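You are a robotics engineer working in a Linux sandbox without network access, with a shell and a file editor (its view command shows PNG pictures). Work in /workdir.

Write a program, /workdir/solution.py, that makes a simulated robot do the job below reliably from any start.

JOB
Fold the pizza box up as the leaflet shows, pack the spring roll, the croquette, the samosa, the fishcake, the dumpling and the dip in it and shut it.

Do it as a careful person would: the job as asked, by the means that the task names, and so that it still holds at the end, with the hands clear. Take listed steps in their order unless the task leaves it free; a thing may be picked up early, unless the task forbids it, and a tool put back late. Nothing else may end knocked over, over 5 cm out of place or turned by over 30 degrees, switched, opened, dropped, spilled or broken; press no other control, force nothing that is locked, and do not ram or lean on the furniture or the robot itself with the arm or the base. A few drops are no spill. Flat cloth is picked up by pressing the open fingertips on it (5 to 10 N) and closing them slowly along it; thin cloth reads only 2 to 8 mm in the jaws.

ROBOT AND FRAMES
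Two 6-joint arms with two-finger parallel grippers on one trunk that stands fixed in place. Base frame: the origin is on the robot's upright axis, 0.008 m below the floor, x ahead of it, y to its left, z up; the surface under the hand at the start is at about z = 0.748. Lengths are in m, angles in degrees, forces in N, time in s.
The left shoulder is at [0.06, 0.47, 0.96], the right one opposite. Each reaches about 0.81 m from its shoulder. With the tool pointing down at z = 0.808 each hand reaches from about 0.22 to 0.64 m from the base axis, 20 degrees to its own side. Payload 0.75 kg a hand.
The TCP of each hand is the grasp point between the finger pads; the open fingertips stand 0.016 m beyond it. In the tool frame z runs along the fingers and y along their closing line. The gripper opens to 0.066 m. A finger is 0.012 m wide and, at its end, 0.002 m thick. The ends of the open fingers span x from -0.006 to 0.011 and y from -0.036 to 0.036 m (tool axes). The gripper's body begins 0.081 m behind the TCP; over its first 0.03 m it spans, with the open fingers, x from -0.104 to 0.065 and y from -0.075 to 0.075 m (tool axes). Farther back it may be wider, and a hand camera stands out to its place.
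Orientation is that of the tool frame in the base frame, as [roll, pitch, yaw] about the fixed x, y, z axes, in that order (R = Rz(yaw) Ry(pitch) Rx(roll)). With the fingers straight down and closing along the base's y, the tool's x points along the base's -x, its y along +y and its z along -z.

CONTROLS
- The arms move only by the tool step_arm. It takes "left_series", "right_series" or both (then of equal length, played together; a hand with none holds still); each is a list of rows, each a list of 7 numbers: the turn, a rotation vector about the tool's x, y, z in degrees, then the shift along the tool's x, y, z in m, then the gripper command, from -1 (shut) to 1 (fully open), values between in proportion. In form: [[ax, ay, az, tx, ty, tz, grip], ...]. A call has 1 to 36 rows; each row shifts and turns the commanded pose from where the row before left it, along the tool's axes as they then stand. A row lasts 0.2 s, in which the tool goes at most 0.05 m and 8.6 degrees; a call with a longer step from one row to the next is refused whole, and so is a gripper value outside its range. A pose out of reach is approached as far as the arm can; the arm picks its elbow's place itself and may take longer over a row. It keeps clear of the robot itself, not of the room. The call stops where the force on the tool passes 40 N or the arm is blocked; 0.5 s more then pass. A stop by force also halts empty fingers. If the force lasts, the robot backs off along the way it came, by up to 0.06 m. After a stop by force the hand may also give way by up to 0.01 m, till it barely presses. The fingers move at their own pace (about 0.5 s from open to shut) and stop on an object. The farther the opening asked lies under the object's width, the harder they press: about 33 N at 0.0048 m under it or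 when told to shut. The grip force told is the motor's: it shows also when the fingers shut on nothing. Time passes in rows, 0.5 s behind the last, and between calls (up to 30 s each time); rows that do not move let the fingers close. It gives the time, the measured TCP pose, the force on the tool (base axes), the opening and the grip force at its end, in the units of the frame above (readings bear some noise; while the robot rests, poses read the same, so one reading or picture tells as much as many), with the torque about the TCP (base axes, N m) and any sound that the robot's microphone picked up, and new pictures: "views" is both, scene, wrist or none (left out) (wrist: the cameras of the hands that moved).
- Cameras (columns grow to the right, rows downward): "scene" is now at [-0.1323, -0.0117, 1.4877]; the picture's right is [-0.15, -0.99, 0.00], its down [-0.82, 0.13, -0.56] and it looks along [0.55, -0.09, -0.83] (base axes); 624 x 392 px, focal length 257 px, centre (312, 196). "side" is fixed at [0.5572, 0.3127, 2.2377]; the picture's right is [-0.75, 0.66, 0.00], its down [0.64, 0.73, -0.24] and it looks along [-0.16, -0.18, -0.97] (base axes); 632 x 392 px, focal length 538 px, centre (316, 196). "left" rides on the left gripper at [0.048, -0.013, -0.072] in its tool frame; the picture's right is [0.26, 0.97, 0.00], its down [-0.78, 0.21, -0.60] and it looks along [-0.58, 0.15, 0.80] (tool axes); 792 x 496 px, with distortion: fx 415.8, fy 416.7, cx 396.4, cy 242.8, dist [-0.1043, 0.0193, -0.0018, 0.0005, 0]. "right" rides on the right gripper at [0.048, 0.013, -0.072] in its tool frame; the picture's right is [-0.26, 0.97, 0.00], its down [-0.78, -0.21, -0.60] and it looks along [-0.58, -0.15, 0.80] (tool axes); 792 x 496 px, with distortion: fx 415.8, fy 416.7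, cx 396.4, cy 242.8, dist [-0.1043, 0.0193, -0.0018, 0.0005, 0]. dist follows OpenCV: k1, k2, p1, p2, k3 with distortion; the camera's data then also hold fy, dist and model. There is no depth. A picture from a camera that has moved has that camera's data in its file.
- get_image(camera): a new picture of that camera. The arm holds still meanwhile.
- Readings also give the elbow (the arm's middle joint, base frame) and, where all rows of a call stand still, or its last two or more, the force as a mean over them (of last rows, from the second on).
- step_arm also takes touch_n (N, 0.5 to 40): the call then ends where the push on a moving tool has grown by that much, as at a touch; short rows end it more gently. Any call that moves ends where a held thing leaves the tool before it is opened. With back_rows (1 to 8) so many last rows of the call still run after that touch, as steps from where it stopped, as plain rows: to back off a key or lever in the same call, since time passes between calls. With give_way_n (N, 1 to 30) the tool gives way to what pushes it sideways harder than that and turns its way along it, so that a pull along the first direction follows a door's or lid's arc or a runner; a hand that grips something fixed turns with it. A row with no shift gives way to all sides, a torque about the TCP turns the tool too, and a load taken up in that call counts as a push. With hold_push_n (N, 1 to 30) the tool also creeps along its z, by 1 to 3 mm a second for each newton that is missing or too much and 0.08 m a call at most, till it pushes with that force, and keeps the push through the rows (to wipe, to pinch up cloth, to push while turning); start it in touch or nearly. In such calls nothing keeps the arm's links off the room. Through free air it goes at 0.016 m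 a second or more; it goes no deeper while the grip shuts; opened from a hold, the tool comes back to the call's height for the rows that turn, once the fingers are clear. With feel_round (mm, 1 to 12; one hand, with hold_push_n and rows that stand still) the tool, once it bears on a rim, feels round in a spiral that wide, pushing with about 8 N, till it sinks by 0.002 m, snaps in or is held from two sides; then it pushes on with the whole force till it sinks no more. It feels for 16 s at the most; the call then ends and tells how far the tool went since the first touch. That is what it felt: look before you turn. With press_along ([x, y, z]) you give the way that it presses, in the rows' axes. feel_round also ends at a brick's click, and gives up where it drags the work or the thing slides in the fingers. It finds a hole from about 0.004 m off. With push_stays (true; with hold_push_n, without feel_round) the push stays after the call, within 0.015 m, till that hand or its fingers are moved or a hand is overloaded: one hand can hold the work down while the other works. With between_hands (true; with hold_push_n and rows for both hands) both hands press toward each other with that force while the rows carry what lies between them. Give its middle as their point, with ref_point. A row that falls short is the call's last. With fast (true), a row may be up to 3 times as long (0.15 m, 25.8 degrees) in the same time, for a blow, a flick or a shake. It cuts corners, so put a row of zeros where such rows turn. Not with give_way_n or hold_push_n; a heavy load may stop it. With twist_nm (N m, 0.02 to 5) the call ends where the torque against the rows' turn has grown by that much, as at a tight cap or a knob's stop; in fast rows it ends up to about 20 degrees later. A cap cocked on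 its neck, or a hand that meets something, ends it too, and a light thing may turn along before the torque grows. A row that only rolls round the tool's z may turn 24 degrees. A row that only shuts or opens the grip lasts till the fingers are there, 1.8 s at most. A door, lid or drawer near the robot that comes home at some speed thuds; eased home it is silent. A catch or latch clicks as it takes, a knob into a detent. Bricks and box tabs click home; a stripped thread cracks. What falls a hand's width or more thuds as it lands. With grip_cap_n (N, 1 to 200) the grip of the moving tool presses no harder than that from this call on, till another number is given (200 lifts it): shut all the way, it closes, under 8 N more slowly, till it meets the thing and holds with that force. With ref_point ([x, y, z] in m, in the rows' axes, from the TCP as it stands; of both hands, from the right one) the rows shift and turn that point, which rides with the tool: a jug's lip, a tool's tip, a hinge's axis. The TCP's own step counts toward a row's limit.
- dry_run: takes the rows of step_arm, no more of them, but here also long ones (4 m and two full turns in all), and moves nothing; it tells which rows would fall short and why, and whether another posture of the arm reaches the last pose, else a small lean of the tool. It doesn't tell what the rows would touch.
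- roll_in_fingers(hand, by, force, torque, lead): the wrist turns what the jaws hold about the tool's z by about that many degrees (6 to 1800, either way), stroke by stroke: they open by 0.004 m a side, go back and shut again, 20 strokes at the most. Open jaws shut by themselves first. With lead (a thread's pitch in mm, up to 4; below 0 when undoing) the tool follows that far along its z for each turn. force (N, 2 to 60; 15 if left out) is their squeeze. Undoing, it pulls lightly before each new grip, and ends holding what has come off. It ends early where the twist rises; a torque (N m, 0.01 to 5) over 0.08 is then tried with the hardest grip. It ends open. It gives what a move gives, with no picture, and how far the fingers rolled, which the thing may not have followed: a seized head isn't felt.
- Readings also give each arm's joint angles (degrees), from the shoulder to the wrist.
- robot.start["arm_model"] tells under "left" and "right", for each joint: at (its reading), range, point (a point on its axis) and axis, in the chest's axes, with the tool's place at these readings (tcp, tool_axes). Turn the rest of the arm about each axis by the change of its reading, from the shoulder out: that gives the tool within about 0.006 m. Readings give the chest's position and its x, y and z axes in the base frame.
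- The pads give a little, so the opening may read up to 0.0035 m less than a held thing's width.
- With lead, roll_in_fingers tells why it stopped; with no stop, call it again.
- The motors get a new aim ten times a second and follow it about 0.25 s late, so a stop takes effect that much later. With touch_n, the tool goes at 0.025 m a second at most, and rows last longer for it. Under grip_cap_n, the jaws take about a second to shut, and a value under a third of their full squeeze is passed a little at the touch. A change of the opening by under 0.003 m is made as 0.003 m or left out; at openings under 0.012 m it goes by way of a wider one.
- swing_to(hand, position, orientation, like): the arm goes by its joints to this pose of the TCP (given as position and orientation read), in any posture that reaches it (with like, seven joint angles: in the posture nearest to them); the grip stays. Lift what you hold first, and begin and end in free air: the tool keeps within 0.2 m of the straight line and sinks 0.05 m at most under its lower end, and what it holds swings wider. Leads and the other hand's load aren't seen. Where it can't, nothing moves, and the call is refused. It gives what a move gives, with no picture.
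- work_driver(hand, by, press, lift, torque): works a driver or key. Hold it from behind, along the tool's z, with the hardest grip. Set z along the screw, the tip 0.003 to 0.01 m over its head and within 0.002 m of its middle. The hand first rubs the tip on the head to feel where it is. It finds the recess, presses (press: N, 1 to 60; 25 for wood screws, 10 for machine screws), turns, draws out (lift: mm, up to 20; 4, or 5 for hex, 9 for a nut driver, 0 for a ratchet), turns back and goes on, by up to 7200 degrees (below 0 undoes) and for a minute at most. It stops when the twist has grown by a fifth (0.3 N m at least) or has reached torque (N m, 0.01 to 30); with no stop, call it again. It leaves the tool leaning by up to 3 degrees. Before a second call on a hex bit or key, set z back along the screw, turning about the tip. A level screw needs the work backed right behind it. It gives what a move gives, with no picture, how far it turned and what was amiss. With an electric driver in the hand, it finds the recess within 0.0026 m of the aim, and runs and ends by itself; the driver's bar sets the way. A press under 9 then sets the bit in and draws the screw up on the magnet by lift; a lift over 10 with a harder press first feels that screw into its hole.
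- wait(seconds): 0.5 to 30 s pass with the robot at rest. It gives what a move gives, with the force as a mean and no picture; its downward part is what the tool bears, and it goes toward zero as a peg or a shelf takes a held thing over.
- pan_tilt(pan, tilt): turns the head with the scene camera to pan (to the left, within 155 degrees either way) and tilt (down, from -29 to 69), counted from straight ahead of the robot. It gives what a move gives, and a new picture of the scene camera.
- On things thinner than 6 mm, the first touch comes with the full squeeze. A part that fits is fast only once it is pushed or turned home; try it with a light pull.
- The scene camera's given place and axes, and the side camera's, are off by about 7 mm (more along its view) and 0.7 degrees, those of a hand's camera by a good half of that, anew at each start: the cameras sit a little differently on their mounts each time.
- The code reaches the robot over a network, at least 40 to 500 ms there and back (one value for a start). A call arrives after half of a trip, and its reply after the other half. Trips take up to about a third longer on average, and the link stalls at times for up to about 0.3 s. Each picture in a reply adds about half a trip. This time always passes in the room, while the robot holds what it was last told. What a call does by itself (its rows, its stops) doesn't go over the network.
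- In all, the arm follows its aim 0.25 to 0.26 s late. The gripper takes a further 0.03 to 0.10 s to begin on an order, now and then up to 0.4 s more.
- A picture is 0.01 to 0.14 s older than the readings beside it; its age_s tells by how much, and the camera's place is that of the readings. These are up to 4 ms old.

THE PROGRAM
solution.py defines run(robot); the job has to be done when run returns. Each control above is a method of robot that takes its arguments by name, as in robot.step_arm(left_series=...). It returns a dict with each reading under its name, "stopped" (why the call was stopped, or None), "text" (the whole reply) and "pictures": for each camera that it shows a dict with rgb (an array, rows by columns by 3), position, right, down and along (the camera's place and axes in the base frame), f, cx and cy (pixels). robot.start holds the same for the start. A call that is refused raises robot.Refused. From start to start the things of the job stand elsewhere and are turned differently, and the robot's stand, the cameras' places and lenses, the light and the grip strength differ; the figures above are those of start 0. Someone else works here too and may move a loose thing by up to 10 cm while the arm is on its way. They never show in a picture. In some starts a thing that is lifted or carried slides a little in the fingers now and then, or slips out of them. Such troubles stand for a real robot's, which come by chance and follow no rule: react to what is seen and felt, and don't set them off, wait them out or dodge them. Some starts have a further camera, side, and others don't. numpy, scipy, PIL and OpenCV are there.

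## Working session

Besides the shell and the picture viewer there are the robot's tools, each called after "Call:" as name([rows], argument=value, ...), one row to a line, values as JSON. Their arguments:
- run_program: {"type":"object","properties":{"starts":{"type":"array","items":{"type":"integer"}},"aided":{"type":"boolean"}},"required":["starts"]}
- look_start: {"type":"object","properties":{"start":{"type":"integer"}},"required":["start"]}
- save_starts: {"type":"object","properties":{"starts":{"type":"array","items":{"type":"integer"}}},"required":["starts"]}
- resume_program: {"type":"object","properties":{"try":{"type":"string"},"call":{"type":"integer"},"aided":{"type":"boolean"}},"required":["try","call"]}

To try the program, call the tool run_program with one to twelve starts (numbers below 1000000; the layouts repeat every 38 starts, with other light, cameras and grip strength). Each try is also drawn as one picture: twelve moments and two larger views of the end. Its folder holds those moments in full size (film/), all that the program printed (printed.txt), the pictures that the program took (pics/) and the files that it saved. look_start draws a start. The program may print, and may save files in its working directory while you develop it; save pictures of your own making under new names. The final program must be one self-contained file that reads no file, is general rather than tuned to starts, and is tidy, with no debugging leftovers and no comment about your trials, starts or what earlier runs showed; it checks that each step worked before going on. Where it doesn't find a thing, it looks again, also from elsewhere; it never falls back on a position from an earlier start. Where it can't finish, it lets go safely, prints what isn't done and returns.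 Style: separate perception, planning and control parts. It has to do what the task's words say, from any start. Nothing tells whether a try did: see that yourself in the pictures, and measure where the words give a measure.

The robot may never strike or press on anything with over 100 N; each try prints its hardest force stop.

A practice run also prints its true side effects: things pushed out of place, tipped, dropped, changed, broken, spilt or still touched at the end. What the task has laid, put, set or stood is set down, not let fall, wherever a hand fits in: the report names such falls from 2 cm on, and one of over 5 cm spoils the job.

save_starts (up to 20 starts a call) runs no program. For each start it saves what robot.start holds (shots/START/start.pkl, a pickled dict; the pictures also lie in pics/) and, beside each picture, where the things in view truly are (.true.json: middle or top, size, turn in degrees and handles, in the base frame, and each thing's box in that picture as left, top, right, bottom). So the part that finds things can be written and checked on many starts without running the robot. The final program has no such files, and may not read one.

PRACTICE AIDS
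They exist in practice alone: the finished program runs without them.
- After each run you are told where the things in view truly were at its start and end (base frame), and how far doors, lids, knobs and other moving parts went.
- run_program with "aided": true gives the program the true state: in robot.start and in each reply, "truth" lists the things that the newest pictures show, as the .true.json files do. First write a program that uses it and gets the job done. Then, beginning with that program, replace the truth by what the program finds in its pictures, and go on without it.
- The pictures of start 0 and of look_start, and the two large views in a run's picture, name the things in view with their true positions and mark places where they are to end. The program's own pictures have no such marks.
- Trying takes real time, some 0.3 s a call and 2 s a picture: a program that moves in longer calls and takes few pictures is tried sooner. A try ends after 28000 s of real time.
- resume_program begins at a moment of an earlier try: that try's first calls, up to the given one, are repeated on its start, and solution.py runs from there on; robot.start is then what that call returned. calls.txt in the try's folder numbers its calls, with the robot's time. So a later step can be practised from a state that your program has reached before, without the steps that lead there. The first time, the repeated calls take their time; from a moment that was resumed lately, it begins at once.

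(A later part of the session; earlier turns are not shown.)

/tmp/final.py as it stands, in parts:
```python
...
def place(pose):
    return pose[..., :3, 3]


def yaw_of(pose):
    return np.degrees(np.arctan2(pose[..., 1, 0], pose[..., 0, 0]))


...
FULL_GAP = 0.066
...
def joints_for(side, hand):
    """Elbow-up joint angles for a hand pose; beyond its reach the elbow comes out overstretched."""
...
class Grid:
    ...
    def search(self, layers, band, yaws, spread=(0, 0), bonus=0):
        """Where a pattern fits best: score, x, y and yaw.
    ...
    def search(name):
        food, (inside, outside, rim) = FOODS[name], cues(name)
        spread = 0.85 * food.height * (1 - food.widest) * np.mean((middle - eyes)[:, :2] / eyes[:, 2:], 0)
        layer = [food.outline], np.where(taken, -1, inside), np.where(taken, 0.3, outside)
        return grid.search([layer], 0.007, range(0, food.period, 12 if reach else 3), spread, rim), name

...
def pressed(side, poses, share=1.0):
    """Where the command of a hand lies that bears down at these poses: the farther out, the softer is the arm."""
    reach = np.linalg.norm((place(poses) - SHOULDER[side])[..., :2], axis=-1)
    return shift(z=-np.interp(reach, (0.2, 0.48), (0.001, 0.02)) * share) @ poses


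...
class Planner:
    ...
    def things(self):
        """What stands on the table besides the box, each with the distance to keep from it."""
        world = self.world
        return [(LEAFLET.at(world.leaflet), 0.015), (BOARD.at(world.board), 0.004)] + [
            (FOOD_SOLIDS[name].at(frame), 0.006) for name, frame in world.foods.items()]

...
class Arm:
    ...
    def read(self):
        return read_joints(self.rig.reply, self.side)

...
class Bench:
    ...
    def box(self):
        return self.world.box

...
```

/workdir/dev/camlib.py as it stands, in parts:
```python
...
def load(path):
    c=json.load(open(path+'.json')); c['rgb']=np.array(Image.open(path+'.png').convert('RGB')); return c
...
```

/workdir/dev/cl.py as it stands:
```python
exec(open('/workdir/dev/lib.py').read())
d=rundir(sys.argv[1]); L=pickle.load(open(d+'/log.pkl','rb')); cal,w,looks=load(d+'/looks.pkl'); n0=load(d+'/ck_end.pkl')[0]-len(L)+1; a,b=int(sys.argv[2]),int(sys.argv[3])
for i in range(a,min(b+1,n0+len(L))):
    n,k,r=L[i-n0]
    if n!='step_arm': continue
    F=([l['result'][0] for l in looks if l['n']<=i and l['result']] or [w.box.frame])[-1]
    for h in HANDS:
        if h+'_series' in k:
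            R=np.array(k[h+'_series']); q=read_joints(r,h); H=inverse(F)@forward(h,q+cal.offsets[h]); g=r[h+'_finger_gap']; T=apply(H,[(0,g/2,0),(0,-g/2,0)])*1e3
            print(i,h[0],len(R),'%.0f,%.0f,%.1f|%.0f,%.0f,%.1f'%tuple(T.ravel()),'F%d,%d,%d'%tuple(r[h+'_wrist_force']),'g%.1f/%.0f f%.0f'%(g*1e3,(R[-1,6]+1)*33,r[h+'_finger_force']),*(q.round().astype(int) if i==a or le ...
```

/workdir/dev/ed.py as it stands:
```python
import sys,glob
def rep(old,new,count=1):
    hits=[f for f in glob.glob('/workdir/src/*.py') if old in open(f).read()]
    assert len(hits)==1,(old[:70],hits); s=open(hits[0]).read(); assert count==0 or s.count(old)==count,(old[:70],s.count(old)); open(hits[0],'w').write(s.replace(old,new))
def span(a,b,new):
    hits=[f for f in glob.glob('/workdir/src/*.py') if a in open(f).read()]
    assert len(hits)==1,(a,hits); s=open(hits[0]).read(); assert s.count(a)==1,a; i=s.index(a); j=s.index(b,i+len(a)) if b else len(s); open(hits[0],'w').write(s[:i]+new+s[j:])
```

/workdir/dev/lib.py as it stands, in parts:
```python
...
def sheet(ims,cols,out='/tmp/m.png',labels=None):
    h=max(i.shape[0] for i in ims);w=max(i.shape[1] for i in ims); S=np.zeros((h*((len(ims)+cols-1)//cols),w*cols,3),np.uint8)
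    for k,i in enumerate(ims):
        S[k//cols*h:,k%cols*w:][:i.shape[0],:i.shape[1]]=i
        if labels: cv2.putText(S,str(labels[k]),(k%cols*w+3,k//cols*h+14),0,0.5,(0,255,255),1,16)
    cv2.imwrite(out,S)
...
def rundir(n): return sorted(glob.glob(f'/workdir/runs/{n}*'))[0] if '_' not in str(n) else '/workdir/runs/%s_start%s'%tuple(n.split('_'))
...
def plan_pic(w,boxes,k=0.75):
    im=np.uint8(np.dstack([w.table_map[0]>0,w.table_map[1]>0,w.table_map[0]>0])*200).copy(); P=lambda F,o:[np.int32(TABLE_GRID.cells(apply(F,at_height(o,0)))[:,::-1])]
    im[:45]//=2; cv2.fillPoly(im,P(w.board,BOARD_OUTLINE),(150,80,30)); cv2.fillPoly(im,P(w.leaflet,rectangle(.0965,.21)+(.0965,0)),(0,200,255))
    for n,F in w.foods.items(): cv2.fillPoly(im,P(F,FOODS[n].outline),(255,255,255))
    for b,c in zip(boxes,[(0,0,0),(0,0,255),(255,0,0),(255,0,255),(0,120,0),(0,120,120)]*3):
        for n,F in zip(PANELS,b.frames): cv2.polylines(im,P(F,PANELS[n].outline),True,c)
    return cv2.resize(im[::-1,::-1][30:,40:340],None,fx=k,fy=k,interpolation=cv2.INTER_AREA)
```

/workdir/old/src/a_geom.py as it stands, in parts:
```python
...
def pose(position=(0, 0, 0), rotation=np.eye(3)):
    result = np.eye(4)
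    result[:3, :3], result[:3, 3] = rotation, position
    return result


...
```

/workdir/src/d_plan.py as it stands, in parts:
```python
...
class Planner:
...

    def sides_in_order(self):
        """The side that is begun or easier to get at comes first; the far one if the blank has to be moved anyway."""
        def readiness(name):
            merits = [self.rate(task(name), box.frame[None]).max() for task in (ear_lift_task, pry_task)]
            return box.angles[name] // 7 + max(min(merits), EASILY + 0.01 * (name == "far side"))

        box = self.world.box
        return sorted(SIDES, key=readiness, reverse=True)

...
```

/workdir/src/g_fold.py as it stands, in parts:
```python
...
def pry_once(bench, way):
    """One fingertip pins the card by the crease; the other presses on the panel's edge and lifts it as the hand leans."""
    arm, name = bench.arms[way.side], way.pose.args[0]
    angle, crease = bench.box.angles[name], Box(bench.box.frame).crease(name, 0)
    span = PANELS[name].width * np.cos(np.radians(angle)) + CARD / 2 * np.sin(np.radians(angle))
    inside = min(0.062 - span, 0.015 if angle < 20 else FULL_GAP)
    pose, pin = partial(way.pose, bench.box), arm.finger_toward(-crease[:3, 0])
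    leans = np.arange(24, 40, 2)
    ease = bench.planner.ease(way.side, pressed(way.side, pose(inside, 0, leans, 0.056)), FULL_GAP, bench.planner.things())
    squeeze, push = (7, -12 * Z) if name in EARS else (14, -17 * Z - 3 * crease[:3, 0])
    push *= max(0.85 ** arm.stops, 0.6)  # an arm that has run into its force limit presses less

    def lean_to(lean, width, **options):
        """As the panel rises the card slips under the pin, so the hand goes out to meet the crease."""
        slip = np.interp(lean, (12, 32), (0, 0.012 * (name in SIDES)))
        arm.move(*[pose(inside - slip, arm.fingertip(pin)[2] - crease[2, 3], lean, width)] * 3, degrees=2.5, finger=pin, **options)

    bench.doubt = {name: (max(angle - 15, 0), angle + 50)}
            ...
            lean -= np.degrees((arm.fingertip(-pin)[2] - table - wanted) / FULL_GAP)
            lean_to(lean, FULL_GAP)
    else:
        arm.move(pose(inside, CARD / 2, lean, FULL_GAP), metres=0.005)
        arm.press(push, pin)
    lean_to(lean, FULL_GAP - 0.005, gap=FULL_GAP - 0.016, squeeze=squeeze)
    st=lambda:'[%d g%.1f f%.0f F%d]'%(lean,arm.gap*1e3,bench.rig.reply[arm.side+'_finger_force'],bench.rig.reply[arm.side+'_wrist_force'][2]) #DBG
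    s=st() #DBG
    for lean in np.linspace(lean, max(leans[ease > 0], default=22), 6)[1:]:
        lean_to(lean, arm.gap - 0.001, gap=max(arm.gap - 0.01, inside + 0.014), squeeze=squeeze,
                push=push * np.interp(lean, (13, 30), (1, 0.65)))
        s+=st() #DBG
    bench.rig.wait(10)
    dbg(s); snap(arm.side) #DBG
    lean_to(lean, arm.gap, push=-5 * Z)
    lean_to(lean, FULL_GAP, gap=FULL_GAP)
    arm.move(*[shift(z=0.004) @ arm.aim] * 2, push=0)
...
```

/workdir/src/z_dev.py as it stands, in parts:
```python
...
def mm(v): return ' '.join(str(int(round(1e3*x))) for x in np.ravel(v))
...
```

```bash
cd /workdir; export OMP_NUM_THREADS=1; awk -F'[][]' '$2>626 && $2<760' runs/104_start448/out.txt | cut -c1-150 | grep -v NOTE; python3 dev/cl.py 104_448 636 648 q; cat src/h_lid.py
```

```text
[627] CK 3 t=1192 real=1410
[634] look 42 box 359 226 y0.7
[650] look 43 box 361 223 y0.9
[650] ready l[0,0] r[ns,0.05,25,1]
[682] look 44 box 366 219 y-0.8 bw=31 l=6
[682] CK 4 t=1305 real=1546
[688] look 45 box 366 220 y-0.5
[688] ready l[fwg,0.054,75,-1,0.037] r[ns,0.05,25,1]
[700] look 46 box 364 220 y-0.4 bw=30 l=5 fwg=90
[705] look 47 box 364 221 y-0.3
[705] ready l[nwg,-0.054,-75,1,0.037] r[ns,0.05,25,1]
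[716] look 48 box 364 222 y-0.1 bw=21 l=13 nwg=91
[716] CK 5 t=1426 real=1723
[726] look 49 box 361 223 y0.3
[731] blocked settle 5 5
[745] look 50 box 360 223 y-0.2
[745] ready l[lf,0,0,1,0.025] r[ns,0.05,25,-1]
[758] look 51 box 360 223 y-0.5 bw=27 l=9 lf=77
[758] CK 6 t=1523 real=1831
636 r 1 -119,-52,38.4|-81,-53,38.3 F-4,-13,1 g38.9/40 f0 71 64 39 7 54 -23 
637 r 1 -120,-54,35.6|-81,-54,35.6 F-4,-12,0 g38.9/40 f0 71 65 38 6 55 -24 
638 r 3 -120,-49,29.9|-81,-49,29.9 F-4,-14,1 g38.9/40 f0 71 67 35 6 56 -24 
639 r 4 -100,-47,31.0|-99,-47,31.0 F2,4,0 g1.9/0 f30 71 67 35 6 55 -24 
640 r 3 -101,-48,30.8|-99,-48,30.9 F-1,-9,9 g1.9/0 f30 71 67 35 6 55 -24 
641 r 3 -101,-48,30.7|-99,-48,30.8 F3,8,12 g1.9/0 f30 71 67 35 6 55 -24 
642 r 1 -101,-48,30.7|-99,-48,30.8 F3,8,11 g1.9/0 f30 71 67 35 6 55 -24 
643 r 3 -101,-48,30.7|-99,-48,30.8 F3,8,12 g1.9/0 f30 71 67 35 6 55 -24 
644 r 2 -101,-48,30.7|-99,-48,30.8 F3,7,11 g1.9/0 f30 71 67 35 6 55 -24 
645 r 1 -101,-48,30.7|-99,-48,30.8 F3,7,11 g1.9/0 f30 71 67 35 6 55 -24 
646 l 18 3,429,72.2|3,429,72.2 F-4,-3,1 g0.0/0 f24 47 36 96 -25 82 58 
# ===========================================================================
# Control: the lid
# ===========================================================================

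def rounded_angles(box, names):
    return [5 * round(box.angles[name] / 5) for name in names]


def leave_lid(bench, way):
    """The hand behind the back wall goes out from under the lid, which sinks after it."""
    arm, pose = bench.arms[way.side], partial(way.pose, bench.box)
    arm.stay(2, push=0)
    arm.move(pose(0.2, 0.036, -48), pose(0.3, 0.045, -52), metres=0.012, gap=0)
    arm.move(pose(0.38, 0.1, -45))
    bench.expect({"back wall": 40, "lid": 20})
    bench.stand_back(arm)


def raise_back_wall(bench):
    """The lid's crease is the softer one, so the fingers have to push on the back wall itself."""
    for _ in bends(bench, "back wall", 17):
        angles = rounded_angles(bench.box, LID)
        way, _ = bench.get_ready(back_wall_task(*angles))
        arm, pose = bench.arms[way.side], partial(way.pose, bench.box)
        path, push = pose(*np.transpose(behind_lid(*angles))), pose(*np.transpose(BACK_WALL_PUSH))
        bench.doubt = dict.fromkeys(BACK, (0, 70))
        if sum(angles[:2]) < 10:
            bench.slip_under(arm, pose([0.415, 0.388], 0.005, -42), -HALF_LENGTH, 9)
        arm.move(*path[1:-1], gap=0, squeeze=10)
        snap('left','scene') #DBG
        bench.slip_under(arm, [path[-1], *push[:2]], -HALF_LENGTH, 12)
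        snap('left','scene') #DBG
        arm.move(*push[2:], metres=0.006)
        arm.stay(push=-5 * bench.box.frame[:3, 1], finger=0)
        bench.rig.wait(25)
        snap('left','scene') #DBG
        leave_lid(bench, way)


def fold_wings(bench):
    for name in WINGS:
        for _ in bends(bench, name, 86):
            raise_back_wall(bench)
            way, _ = bench.get_ready(wing_task(name, *rounded_angles(bench.box, (*BACK, name))))
            bench.doubt = near_present(bench.box, BACK, 16) | {name: (0, 130)}
            twist(bench, way, name, bench.box, 30)


def fold_flap(bench):
    for _ in bends(bench, "lid flap", 62):
        raise_back_wall(bench)
        way, _ = bench.get_ready(flap_task(*rounded_angles(bench.box, LID)))
        arm, box = bench.arms[way.side], bench.box

        def lead(*states):
            wall, lid, flap = np.vstack([np.linspace(*pair, 10) for pair in zip(states, states[1:])]).T
            arm.move(*way.pose(lid_at(box, wall, lid), flap))

        bench.doubt = dict.fromkeys(BACK, (0, 60)) | {"lid flap": (0, 120)}
        arm.move(*way.pose(box, box.angles["lid flap"], back=[0.04, 0]), gap=way.gap)
        arm.settle()
        arm.grip_card()
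        lead([box.angles[name] for name in LID], *FLAP_FOLD[:2])
        bench.rig.wait(30)
        snap('left','scene') #DBG
        lead(*FLAP_FOLD[1:])
        arm.let_go(way.gap)
        arm.back_off(0.06)
        bench.expect(dict(zip(LID, (30, 10, 75))))
        bench.look(arm)
```

```bash
cd /workdir; export OMP_NUM_THREADS=1; cat > /tmp/e.py <<'E'
exec(open('dev/ed.py').read())
rep('''    leans = np.arange(24, 40, 2)
    ease = bench.planner.ease(way.side, pressed(way.side, pose(inside, 0, leans, 0.056)), FULL_GAP, bench.planner.things())
''','''    most_lean = bench.planner.most_lean(way, inside)
''')
rep('max(leans[ease > 0], default=22), 6)','most_lean, 6)')
rep('''    def sides_in_order(self):''','''    def most_lean(self, way, inside):
        """How far a prying hand can lean; the wrist's roll has to allow somewhat more."""
        leans = np.arange(24, 44, 2)
        poses = pressed(way.side, way.pose(self.world.box, inside, 0, leans, 0.056))
        rolls = np.unwrap(joints_for(way.side, poses)[:, 5], period=360)
        able = (self.ease(way.side, poses[:-2], FULL_GAP, self.things()) > 0) & (abs(rolls[2:]) < 178)
        return max(leans[:-2][able], default=22)

    def sides_in_order(self):''')
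E
python3 /tmp/e.py; cat dev/sim.py; python3 - <<'E'
import pickle
W=pickle.load(open('/workdir/dev/worlds.pkl','rb')); print(sorted(W))
E
ls dev; ls -d runs/*start{81,91,96,129,271,395} 2>/dev/null
```

```text
exec(open('/workdir/dev/lib.py').read())
from multiprocessing import Pool
def one(s):
    w=offline_world(s); P=Planner(w,Calibration()); t0=time.time(); boxes=[w.box]; out=f'{s}: '
    m=lambda t:P.rate(t,w.box.frame[None]).max(); order=P.sides_in_order()
    A=[x for n in order for x in((n[0],ear_lift_task(n),{n:12}),(n[0].upper(),pry_task(n),{n:45}),('o',side_fold_task(n),{n:85}))]+[('e',ear_task(n),{n:90}) for n in EARS]
    A+=[('R',front_task(),dict.fromkeys(FRONT,90)),('L',back_wall_task(),{'back wall':35,'lid':5})]+[('w',wing_task(n,35,5),{n:90}) for n in WINGS]+[('f',flap_task(35,5),{'back wall':30,'lid':10,'lid flap':75}),('P',None,{}),('C',closing_task(),{})]
    def move(tasks):
        try: way,path=P.find_move(tasks)
        except Setback: way=None
        if way is None: return '<FAIL>'
        w.update_box(w.box.placed(path[-1])); boxes.append(w.box); return ' %s%s,%d] '%('[' if standing_sides(w.box) else 'SLIDE[',mm(place(path[-1])[:2]/10).replace(' ',','),round(yaw_of(path[-1])))
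    for i,(n,t,after) in enumerate(A):
        if n=='P':
            tasks=[closing_task()]+[reach_task(f.slot) for f in reversed(FOODS.values())]
            if not all(P.choose(t) for t in tasks): out+=move(tasks)
            out+='{'
            for name in FOODS:
                for k in range(3):
                    try: st=stage_toward(P,name)
                    except Setback: out+='<FAIL>'; del w.foods[name]; break
                    w.foods[name]=st.goal; d=np.linalg.norm(place(inverse(w.box.frame)@st.goal)[:2]-FOODS[name].slot); out+=st.side[0]+'%d'%round(np.degrees(np.arccos(-st.grip[2,2])))
                    if d<0.02: break
                    out+='>' if not w.in_box(st.goal) else '~'
            out+='}'; continue
        if P.choose(t) is None: out+=move([a[1] for a in A[i:-2]] or [t])
        out+=n+(str(int(m(t)*10)) if m(t)<0.3 else ''); w.box=w.box.folded(after)
    return out+' %ds'%(time.time()-t0),plan_pic(w,boxes,0.62 if len(S)>8 else 1.5)
if __name__=='__main__':
    S=[int(a) for a in sys.argv[1:]] or range(38); R=[r for r in Pool(2).imap(one,S) if not print(r[0],flush=True)]; sheet([r[1] for r in R],8 if len(S)>8 else 3,labels=S)
avg.png
base0.py
cal.pkl
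camlib.py
cl.py
cmd.py
curve.py
depth.py
drift.pkl
drift.py
dry.py
ed.py
end.py
fin.py
fit0.py
fit1.py
fit2.py
fl.py
fp.py
fric.py
ftest.py
geo.py
ident.py
ident2.py
ident3.py
ident4.py
ident5.py
ident6.py
ims.py
lay.py
lclr.py
leaf.py
leaf2.py
leaf3.py
lib.py
lk.py
lmove.py
m_survey.py
mc.py
notes.py
orthos.py
picks.py
reg.py
reg2.py
replay.py
routes.py
sg.py
sides.py
sim.py
stands.py
stops.py
tips.py
tips2.py
tm.py
wedge.py
why.py
why2.py
worlds.py
runs/090_start81
runs/094_start129
runs/094_start271
runs/094_start91
runs/094_start96
runs/101_start395Traceback (most recent call last):
  File "<stdin>", line 2, in <module>
FileNotFoundError: [Errno 2] No such file or directory: '/workdir/dev/worlds.pkl'
```

```bash
cd /workdir; export OMP_NUM_THREADS=1; cat dev/worlds.py; ls shots | wc -l; ls shots/91 shots/91/pics; for d in runs/090_start81 runs/094_start129 runs/094_start271 runs/094_start91 runs/094_start96 runs/101_start395; do ls $d/ck_*.pkl | tr '\n' ' '; echo; done; cat > /tmp/a.py <<'E'
exec(open('dev/lib.py').read())
S='090_81 094_129 094_271 094_91 094_96 101_395'.split(); ims=[]
for s in S:
    try: n,b=load(rundir(s)+'/ck_0.pkl')
    except Exception as e: print(s,e); continue
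    w=b.world; print(s,int(s.split('_')[1])%38,mm(place(w.box.frame)),round(yaw_of(w.box.frame)),'board',mm(place(w.board)),round(yaw_of(w.board))); ims.append(plan_pic(w,[w.box],1.4))
sheet(ims,3,labels=S)
E
rm -f /tmp/m.png; python3 /tmp/a.py
```

```text
exec(open('/workdir/dev/lib.py').read())
from multiprocessing import Pool
src=open('/workdir/src/c_see.py').read(); exec(src[src.index('def find_things'):src.index('def map_table')].replace('0.33','-9'))
def one(s):
    r=pickle.load(open(f'/workdir/shots/{s}/start.pkl','rb')); cal=Calibration(); V=[View(r,c,cal) for c in CAMERAS]; F={v.camera:match_fingers([v]) for v in V[:2]}; V=[View(r,c,cal) for c in CAMERAS]; T=things(s); b=T['pizza box']; c=T.get('chopping board'); z=b['centre'][2]-0.0015
    if c is None: learn_table_colour(V); B=find_things(V,z).board; c=dict(centre=place(B),yaw=yaw_of(B))
    w=World(Box(flat_pose(*b['centre'],b['yaw'])),flat_pose(*c['centre'][:2],z,c['yaw']),None)
    c2=Calibration(); v2=View(r|{'pictures':{'scene':r['pictures']['side']}},'scene',c2); learn_table_colour([v2]+[View(r,c,c2) for c in HANDS],w); learn_table_colour(V,w); best=[]
    for VV in ([v2],[V[2]],V+[v2],V[:2]):
        try: w.leaflet=find_things(VV,z).leaflet
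        except Setback: continue
        best.append((np.concatenate([match_edges(v,v.eye,w,['leaflet'],0.012,1).weights for v in (V[0],V[2],v2)]).sum(),w.leaflet))
    sc,w.leaflet=max(best,key=lambda p:p[0]); w.table_map=map_table(V+[v2],w); foods={n:flat_pose(*T[n]['centre'][:2],z+0.01,T[n]['yaw']) for n in FOODS if n in T}
    if s in(0,9,16,19,21,22,23,31,32): print(s,mm(place(w.leaflet)[:2]),round(yaw_of(w.leaflet)-b['yaw']),round(sc,1),len(foods),end=' | ',flush=True)
    return w.box.frame,w.board,w.leaflet,w.table_map,foods
if __name__=='__main__':
    cv2.setNumThreads(1); R=Pool(2).map(one,range(38),1); pickle.dump(R,open('/workdir/dev/worlds.pkl','wb'))
100
shots/91:
pics
start.pkl

shots/91/pics:
000_left.json
000_left.png
000_left.true.json
000_right.json
000_right.png
000_right.true.json
000_scene.json
000_scene.png
000_scene.true.json
000_side.json
000_side.png
000_side.true.json
runs/090_start81/ck_0.pkl runs/090_start81/ck_end.pkl 
runs/094_start129/ck_0.pkl runs/094_start129/ck_end.pkl 
runs/094_start271/ck_0.pkl runs/094_start271/ck_end.pkl 
runs/094_start91/ck_0.pkl runs/094_start91/ck_end.pkl 
runs/094_start96/ck_0.pkl runs/094_start96/ck_end.pkl 
runs/101_start395/ck_0.pkl runs/101_start395/ck_1.pkl runs/101_start395/ck_2.pkl runs/101_start395/ck_end.pkl 
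090_81 5 642 303 731 -58 board 477 -104 729 170
094_129 15 632 208 748 -24 board 427 -182 747 40
094_271 5 641 303 747 -58 board 476 -104 745 170
094_91 15 625 278 734 -24 board 419 -112 732 40
094_96 20 395 357 746 -12 board 447 -68 744 40
101_395 15 624 278 744 -24 board 420 -111 742 40
```

View /tmp/m.png

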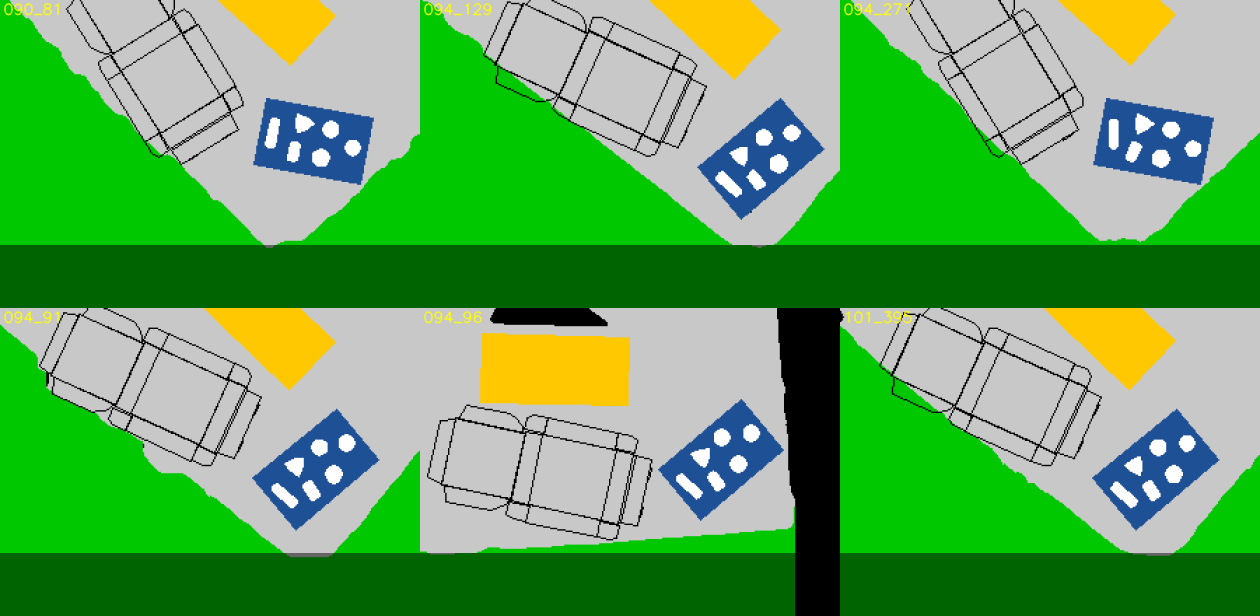

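```bash
cd /workdir; for d in runs/{095,100,101,102,103,104}_start*; do a=$(grep -n "CK 7 " $d/out.txt | cut -d: -f1); [ -z "$a" ] && continue; tail -n +$a $d/out.txt | awk -v d=$d '/CK 13/{exit} /stage/{s++} /none/{n++} /STOPPED/{t++} /HEARD/{h++} /EXC/{e++} END{if(s>6||n||t||h||e) print d,"stages",s,"none",n+0,"stop",t+0,"heard",h+0,"exc",e+0}'; done; grep -h "stage\|foods\|STOP" runs/104_start{442,443,447}/out.txt | cut -c1-120 | head -70
```

```text
runs/095_start310 stages 8 none 1 stop 0 heard 0 exc 0
runs/095_start311 stages 9 none 0 stop 0 heard 0 exc 0
runs/095_start314 stages 8 none 0 stop 0 heard 0 exc 0
runs/095_start316 stages 8 none 1 stop 0 heard 0 exc 0
runs/095_start317 stages 9 none 0 stop 0 heard 0 exc 0
runs/095_start318 stages 7 none 0 stop 0 heard 0 exc 0
runs/095_start324 stages 7 none 0 stop 0 heard 0 exc 0
runs/095_start325 stages 6 none 1 stop 0 heard 0 exc 0
runs/095_start331 stages 8 none 2 stop 0 heard 0 exc 0
runs/100_start344 stages 8 none 0 stop 0 heard 0 exc 0
runs/100_start347 stages 8 none 1 stop 0 heard 0 exc 0
runs/100_start360 stages 9 none 0 stop 0 heard 0 exc 0
runs/100_start379 stages 8 none 1 stop 0 heard 0 exc 0
runs/101_start402 stages 8 none 0 stop 0 heard 0 exc 0
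runs/101_start403 stages 10 none 1 stop 0 heard 0 exc 0
runs/101_start404 stages 9 none 1 stop 0 heard 0 exc 0
runs/101_start408 stages 10 none 0 stop 1 heard 0 exc 0
runs/101_start409 stages 7 none 0 stop 0 heard 0 exc 0
runs/102_start416 stages 9 none 0 stop 9 heard 0 exc 9
runs/102_start417 stages 8 none 0 stop 0 heard 0 exc 0
runs/102_start420 stages 7 none 0 stop 0 heard 0 exc 0
runs/102_start423 stages 8 none 0 stop 0 heard 0 exc 0
runs/102_start424 stages 8 none 1 stop 0 heard 0 exc 0
runs/102_start425 stages 9 none 0 stop 0 heard 0 exc 0
runs/103_start416 stages 7 none 1 stop 0 heard 0 exc 0
runs/103_start428 stages 7 none 0 stop 0 heard 0 exc 0
runs/103_start430 stages 8 none 1 stop 0 heard 0 exc 0
runs/103_start431 stages 8 none 0 stop 0 heard 0 exc 0
runs/103_start432 stages 11 none 1 stop 0 heard 0 exc 9
runs/103_start435 stages 6 none 1 stop 0 heard 0 exc 0
runs/103_start436 stages 8 none 0 stop 0 heard 0 exc 0
runs/103_start438 stages 7 none 0 stop 0 heard 0 exc 0
runs/104_start440 stages 10 none 0 stop 1 heard 0 exc 0
runs/104_start442 stages 7 none 0 stop 0 heard 0 exc 0
runs/104_start443 stages 7 none 1 stop 0 heard 0 exc 0
runs/104_start447 stages 7 none 0 stop 0 heard 0 exc 0
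runs/104_start448 stages 7 none 1 stop 0 heard 0 exc 0
[60] foods 0 spr79:? cro82:? sam83:? fis79:? dum88:? dip94:?
[182] STOPPED stopped in row 3 (left hand): the held thing left the tool; the commanded pose is now the measured one
[584] STOPPED stopped in row 3 (left hand): the held thing left the tool; the commanded pose is now the measured one
[587] STOPPED stopped in row 3 (left hand): the held thing left the tool; the commanded pose is now the measured one
[736] stage spring roll right tilt 21 merit 0.20 664 -234 751 -> 298 40 744
[741] foods 1 spr91:?
[766] foods 2 spr74:?
[770] stage spring roll left tilt 0 merit 0.44 306 45 744 -> 287 113 744
[774] foods 3 spr80:?
[788] foods 4 spr84:?
[792] stage croquette right tilt 29 merit 0.32 595 -196 751 -> 391 100 744
[797] foods 5 cro74:?
[814] foods 6 cro54:?
[818] stage samosa right tilt 33 merit 0.14 588 -282 751 -> 343 134 744
[821] foods 7 sam79:?
[839] foods 8 sam63:?
[843] stage fishcake right tilt 15 merit 0.25 514 -195 751 -> 338 73 744
[846] foods 9 fis92:?
[865] foods 10 fis76:?
[869] stage dumpling right tilt 15 merit 0.40 504 -280 751 -> 375 30 744
[873] foods 11 dum58:?
[892] foods 12 dum45:?
[896] stage dip right tilt 0 merit 0.48 430 -243 751 -> 300 33 744
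[899] foods 13 dip91:?
[913] foods 14 dip84:?
[953] STOPPED stopped in row 4 (right hand): the held thing left the tool; the commanded pose is now the measured one
[60] foods 0 spr84:? cro86:? sam83:? fis84:? dum87:? dip94:?
[592] STOPPED stopped in row 3 (left hand): the held thing left the tool; the commanded pose is now the measured one
[594] STOPPED stopped in row 3 (left hand): the held thing left the tool; the commanded pose is now the measured one
[746] stage spring roll left tilt 29 merit 0.28 391 -95 743 -> 309 158 736
[749] foods 1 spr81:?
[771] foods 2 spr68:?
[775] stage croquette right tilt 33 merit 0.13 348 -160 743 -> 406 116 736
[780] foods 3 cro79:?
[797] foods 4 cro64:?
[801] stage samosa right tilt 15 merit 0.26 430 -176 743 -> 301 80 736
[804] foods 5 sam81:?
[818] foods 6 sam62:?
[822] stage samosa left tilt 15 merit 0.41 304 80 736 -> 369 163 736
[827] foods 7 sam68:?
[844] foods 8 sam69:?
[848] stage fishcake right tilt 25 merit 0.23 339 -239 743 -> 348 106 736
[852] foods 9 fis55:?
[866] foods 10 fis41:none
[876] foods 11 fis45:?
[876] stage dumpling right tilt 15 merit 0.34 423 -259 743 -> 375 55 736
[879] foods 12 dum79:?
[894] foods 13 dum70:?
[898] stage dip right tilt 15 merit 0.33 378 -328 743 -> 298 71 736
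[902] foods 14 dip84:?
[919] foods 15 dip86:?
[60] foods 0 spr77:? cro81:? sam82:? fis80:? dum86:? dip93:?
[590] STOPPED stopped in row 3 (left hand): the held thing left the tool; the commanded pose is now the measured one
[592] STOPPED stopped in row 2 (left hand): the held thing left the tool; the commanded pose is now the measured one
[741] stage spring roll right tilt 28 merit 0.12 689 -276 746 -> 336 8 739
[747] foods 1 spr89:?
[761] foods 2 spr76:?
[765] stage spring roll left tilt 0 merit 0.46 337 12 739 -> 323 83 739
[769] foods 3 spr83:?
[787] foods 4 spr84:?
[791] stage croquette right tilt 21 merit 0.38 616 -246 746 -> 428 69 739
[796] foods 5 cro90:?
[816] foods 6 cro88:?
[820] stage samosa right tilt 25 merit 0.26 617 -330 746 -> 378 104 739
[824] foods 7 sam91:?
[841] foods 8 sam88:?
[845] stage fishcake right tilt 15 merit 0.16 536 -252 746 -> 375 44 739
[848] foods 9 fis66:?
[861] foods 10 fis54:?
[865] stage dumpling right tilt 15 merit 0.40 533 -337 746 -> 413 3 739
```

```bash
cd /workdir; cat > dev/jumps.py <<'E'
import glob,re,sys,numpy as np
for f in sorted(glob.glob('/workdir/runs/*/out.txt')):
    if f.split('/')[3]<(sys.argv[1] if len(sys.argv)>1 else '080'): continue
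    prev=None; goal=None; st=0; last=''
    for l in open(f):
        m=re.search(r'MOVE .* to (-?\d+) (-?\d+)',l)
        if m: goal=np.array(m.groups(),float)
        m=re.search(r'(?:look \d+|survey) box (-?\d+) (-?\d+) y(-?[\d.]+)',l)
        if m:
            p=np.array(m.groups(),float)
            if prev is not None and np.hypot(*(p-prev)[:2])>25 and (goal is None or np.hypot(*(p[:2]-goal))>25): print(f.split('/')[3],'jump',(p-prev).round(),l.strip()[:70],'|',last[:50])
            prev=p
        if 'ready' in l or 'stage' in l or 'MOVE' in l: last=l.strip()
        if 'foods' in l and 'none' in l and st: print(f.split('/')[3],'pre-pick',l.strip())
        st='stage' in l
E
python3 dev/jumps.py; grep -B6 -A8 "STOPPED" runs/101_start408/out.txt | awk -F'[][]' '$2>760' | cut -c1-140 | head -30
```

```text
080_start2 jump [37. -7.  2.] [188] look 9 box 520 181 y-9.3 err 1 2 0 -0.3 t0 ns=62/63 | [166] ready l[ns,0,1]
080_start2 jump [-31. -19.  19.] [308] look 20 box 368 295 y10.1 err 0 0 0 0.1 t0 fs=7/8 | [282] ready l[fs,-0.111,1]
080_start2 jump [29. -3.  7.] [381] look 25 box 370 289 y17.8 err 1 0 0 -0.2 t0 fs=66/66 !ffe=17/9 | [360] ready l[fs,0,1]
080_start34 jump [-28.  -9.  -2.] [175] look 8 box 289 33 y12.1 err 1 -3 0 0.1 t0 fs=60 !fbe=23/10 | [150] ready l[fs,0,1]
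080_start5 jump [-14.  44.  -6.] [594] look 40 box 363 300 y1.9 err 6 -2 -1 -1.1 t0 fw=56 wt=-2 iw=50/2 | [546] ready r[-0.068,0] l[ns,-0.04,0,1] l[0.068,0]
081_start0 jump [-44. -40.  39.] [588] look 37 box 333 184 y39.3 err 6 5 1 0.3 t0 fw=53 wt=76 iw=35 | [528] ready r[-0.068,0] l[ns,-0.04,0,1] l[0.068,0]
081_start0 jump [-68. -34.  35.] [784] look 45 box 327 244 y28.2 err 4 4 1 0.2 t0 fw=55 wt=26 iw=86 | [727] ready r[-0.068,0] l[ns,-0.04,0,1] l[0.068,0]
081_start0 jump [-54. -32.  34.] [1125] look 61 box 329 190 y34.6 err 4 4 1 0.6 t0 fw=54 wt=79 iw=33 | [1068] ready r[-0.068,0] l[ns,-0.04,0,1] l[0.068,0
081_start1 jump [-41. -30.  19.] [731] look 46 box 317 226 y20.6 err 3 -1 2 -0.4 t0 fw=52 wt=82 iw=29 | [677] ready r[-0.068,0] l[ns,-0.04,0,1] l[0.068,0]
081_start1 jump [-35. -29.  18.] [822] look 51 box 316 94 y18.8 err 2 -2 2 -0.2 t0 fw=52 wt=86 iw=9 | [765] ready r[-0.068,0] l[ns,-0.04,0,-1] l[0.068,0
081_start1 jump [-34. -28.  17.] [915] look 56 box 315 97 y18.5 err 2 -4 2 -0.5 t0 fw=55 wt=22 iw=90 | [855] ready r[-0.068,0] l[ns,0,0,-1] l[0.068,0] l[
081_start1 jump [-37. -28.  17.] [1009] look 61 box 313 94 y18.2 err 2 -2 2 0.2 t0 fw=54 wt=74 iw=38 | [949] ready r[-0.068,0] l[ns,0,0,-1] l[0.068,0] l[
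085_start0 jump [-37. -18.   1.] [196] look 9 box 277 173 y22.8 err 5 3 1 0.8 t0 fs=60/41 !fbe=0/22 | [177] ready l[fs,0,0,1]
085_start0 jump [-70. -21.  -6.] [221] look 11 box 214 154 y16.6 err 3 2 1 0.6 t0 fs=39/40 !fbe=0/22 | [201] ready l[fs,-0.05,0,1]
085_start15 jump [ 55. 132.  13.] [1036] look 64 box 495 217 y-2.5 err -2 1 -1 0.5 t0 | [1002] stage croquette left tilt 31 merit 0.07 293
085_start20 jump [-4. 97.  9.] [779] look 55 box 354 394 y5.1 err -9 4 -4 1.1 t0 fw=24 wt=36/26 iw=16 | [735] ready r[-0.068,0] l[ns,-0.04,0,1] l[0.068,0]
086_start42 jump [-12.  79.  -2.] [883] look 50 box 413 354 y4.9 err -2 1 -1 -0.1 t0 fw=11 wt=78 iw=22 | [782] ready r[-0.068,0] l[ns,-0.04,0,1] l[0.068,0]
086_start42 jump [  6. -29.   2.] [1521] look 78 box 423 162 y17.4 err 1 -1 -1 0.4 t0 fw=14 wt=16 iw=84 | [1425] ready r[-0.068,0] l[ns,-0.04,0,1] l[0.068,0
086_start44 jump [113. 120. -54.] [890] look 52 box 511 380 y-51.6 err 7 0 -2 0.4 t0 fw=48/50 wt=88/48 i | [799] ready r[-0.068,0] l[ns,-0.04,0,1] l[0.068,0]
086_start44 jump [ 24. 107.  -8.] [1127] look 62 box 415 369 y-7.2 err 5 2 -2 -0.2 t0 fw=40/41 wt=73/48  | [1033] ready r[-0.068,0] l[ns,-0.04,0,1] l[0.068,0
086_start44 jump [ 2. 36.  2.] [1194] look 68 box 397 291 y4.3 err 5 2 -2 0.3 t0 !fw=90/56 !wt=68/42  | [1169] ready r[-0.068,0] l[ns,-0.04,0,1] l[0.068,0
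086_start44 jump [ -8. -28.   5.] [1877] look 96 box 383 216 y9.1 err 5 1 -2 0.1 t0 fw=14/14 wt=18/48 iw | [1780] ready r[-0.068,0] l[ns,-0.04,0,1] l[0.068,0
086_start48 jump [-1. 31. -2.] [1693] look 98 box 383 338 y-4.4 err 1 -3 0 -0.4 t0 fw=44 wt=84 iw=17/ | [1654] ready r[-0.068,0] l[ns,-0.04,0,1] l[0.068,0
086_start51 jump [-60.   0.   1.] [79] look 2 box 339 263 y6.1 err -3 3 1 0.1 t0 | [62] MOVE l[0,0] to 313 262 5
086_start59 jump [-7. 34. -3.] [949] look 55 box 402 312 y6.1 err -9 5 -1 0.1 t0 fw=40 wt=78 iw=27 !f | [909] ready r[-0.068,0] l[ns,-0.04,0,1] l[0.068,0]
086_start59 jump [-2. 40.  0.] [1190] look 66 box 414 308 y9.3 err -9 1 -1 0.3 t0 fw=12 wt=46 iw=46 ! | [1090] ready r[-0.068,0] l[ns,-0.04,0,1] l[0.068,0
086_start65 jump [-19.  84.  -1.] [1088] look 67 box 339 280 y7.2 err -4 2 -1 0.2 t0 fw=11 wt=68 iw=36 | [991] ready r[-0.068,0] l[ns,0,0,1] l[0.068,0] l[0
088_start19 jump [ 48. 130.   8.] [158] look 7 box 412 212 y2.7 err 6 -2 0 -0.3 t0 | [141] MOVE l[0,0] to 400 250 -5
088_start31 jump [ 16.  22. -10.] [294] look 18 box 377 284 y-10.3 err 5 -5 0 -1.3 t0 fs=17/13 | [270] ready l[fs,-0.1,-9,1]
100_start342 jump [-23. -14.  -0.] [316] look 12 box 291 173 y25.5 fs=45 | [294] ready l[fs,0,0,1]
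100_start344 jump [-27.   8.  -1.] [488] look 28 box 323 303 y-16.3 fs=45 | [466] ready l[fs,-0.05,0,1]
100_start346 jump [-21. -14.  -1.] [242] look 11 box 361 117 y14.7 fs=54 | [219] ready l[fs,0,0,1]
100_start346 jump [-23. -11.  -1.] [322] look 17 box 310 97 y12.3 fs=51 | [300] ready l[fs,0,0,1]
100_start347 jump [-26.  18.  -2.] [240] look 11 box 309 316 y-21.4 fs=52 | [218] ready l[fs,0,20,-1]
100_start353 jump [-28.  10.  -2.] [486] look 30 box 331 316 y-18.0 fs=46 | [460] ready l[fs,-0.05,0,1]
100_start353 jump [-42.  -1.  -4.] [585] look 38 box 314 218 y-3.9 fs=51 | [563] ready l[fs,0,0,1]
100_start358 jump [-25.   1.  -4.] [213] look 10 box 279 44 y6.7 fs=45 | [191] ready l[fs,0,0,1]
100_start359 jump [-27.  -1.  -0.] [210] look 10 box 356 154 y-3.5 fs=51 | [188] ready l[fs,0,0,1]
100_start359 jump [-30.  -2.  -1.] [291] look 16 box 287 150 y-5.0 fs=50 | [270] ready l[fs,0,0,1]
100_start359 jump [-27.   0.  -1.] [319] look 18 box 259 150 y-6.0 fs=47 | [296] ready l[fs,0,0,1]
100_start361 jump [-25.  -2.  -1.] [332] look 17 box 275 75 y-1.5 fs=48 | [306] ready l[fs,0,0,1]
100_start379 jump [-24.  14.  -2.] [237] look 12 box 321 264 y-20.6 fs=53 | [212] ready l[fs,0,0,1]
101_start403 pre-pick [910] foods 15 dip-7:none
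101_start404 pre-pick [921] foods 14 dip-35:none
101_start410 jump [ 31. -11.  -1.] [682] look 45 box 398 208 y-1.0 | [666] EXC [('fold_wings', 2318), ('get_ready', 196
102_start423 jump [ 26. 130.   2.] [186] look 8 box 391 421 y-21.8 | [168] MOVE l[0,0] to 388 462 -23
103_start431 jump [-47.   1.   1.] [82] look 2 box 353 262 y6.1 | [65] MOVE l[0,0] to 313 262 5
104_start443 jump [20. 17. -9.] [159] look 7 box 330 266 y-16.1 fs=15 | [137] ready l[fs,-0.1,-9,1]
104_start448 pre-pick [911] foods 11 dip-4:none
[768] stage spring roll right tilt 29 merit 0.26 375 -303 760 -> 322 96 753
[771] foods 4 spr81:?
[774] pick lag -1 0 2
[780] STOPPED stopped in row 5 (right hand): the held thing left the tool; the commanded pose is now the measured one
[785] look 53 box 374 62 y0.5
[792] foods 5 spr73:?
[792] stage spring roll right tilt 29 merit 0.27 379 -302 760 -> 322 96 753
[796] foods 6 spr79:?
[801] pick lag 1 1 2
[805] blocked settle 3 3
[814] place lag -1 -2 -1 g23.1
[819] foods 7 spr71:?
```

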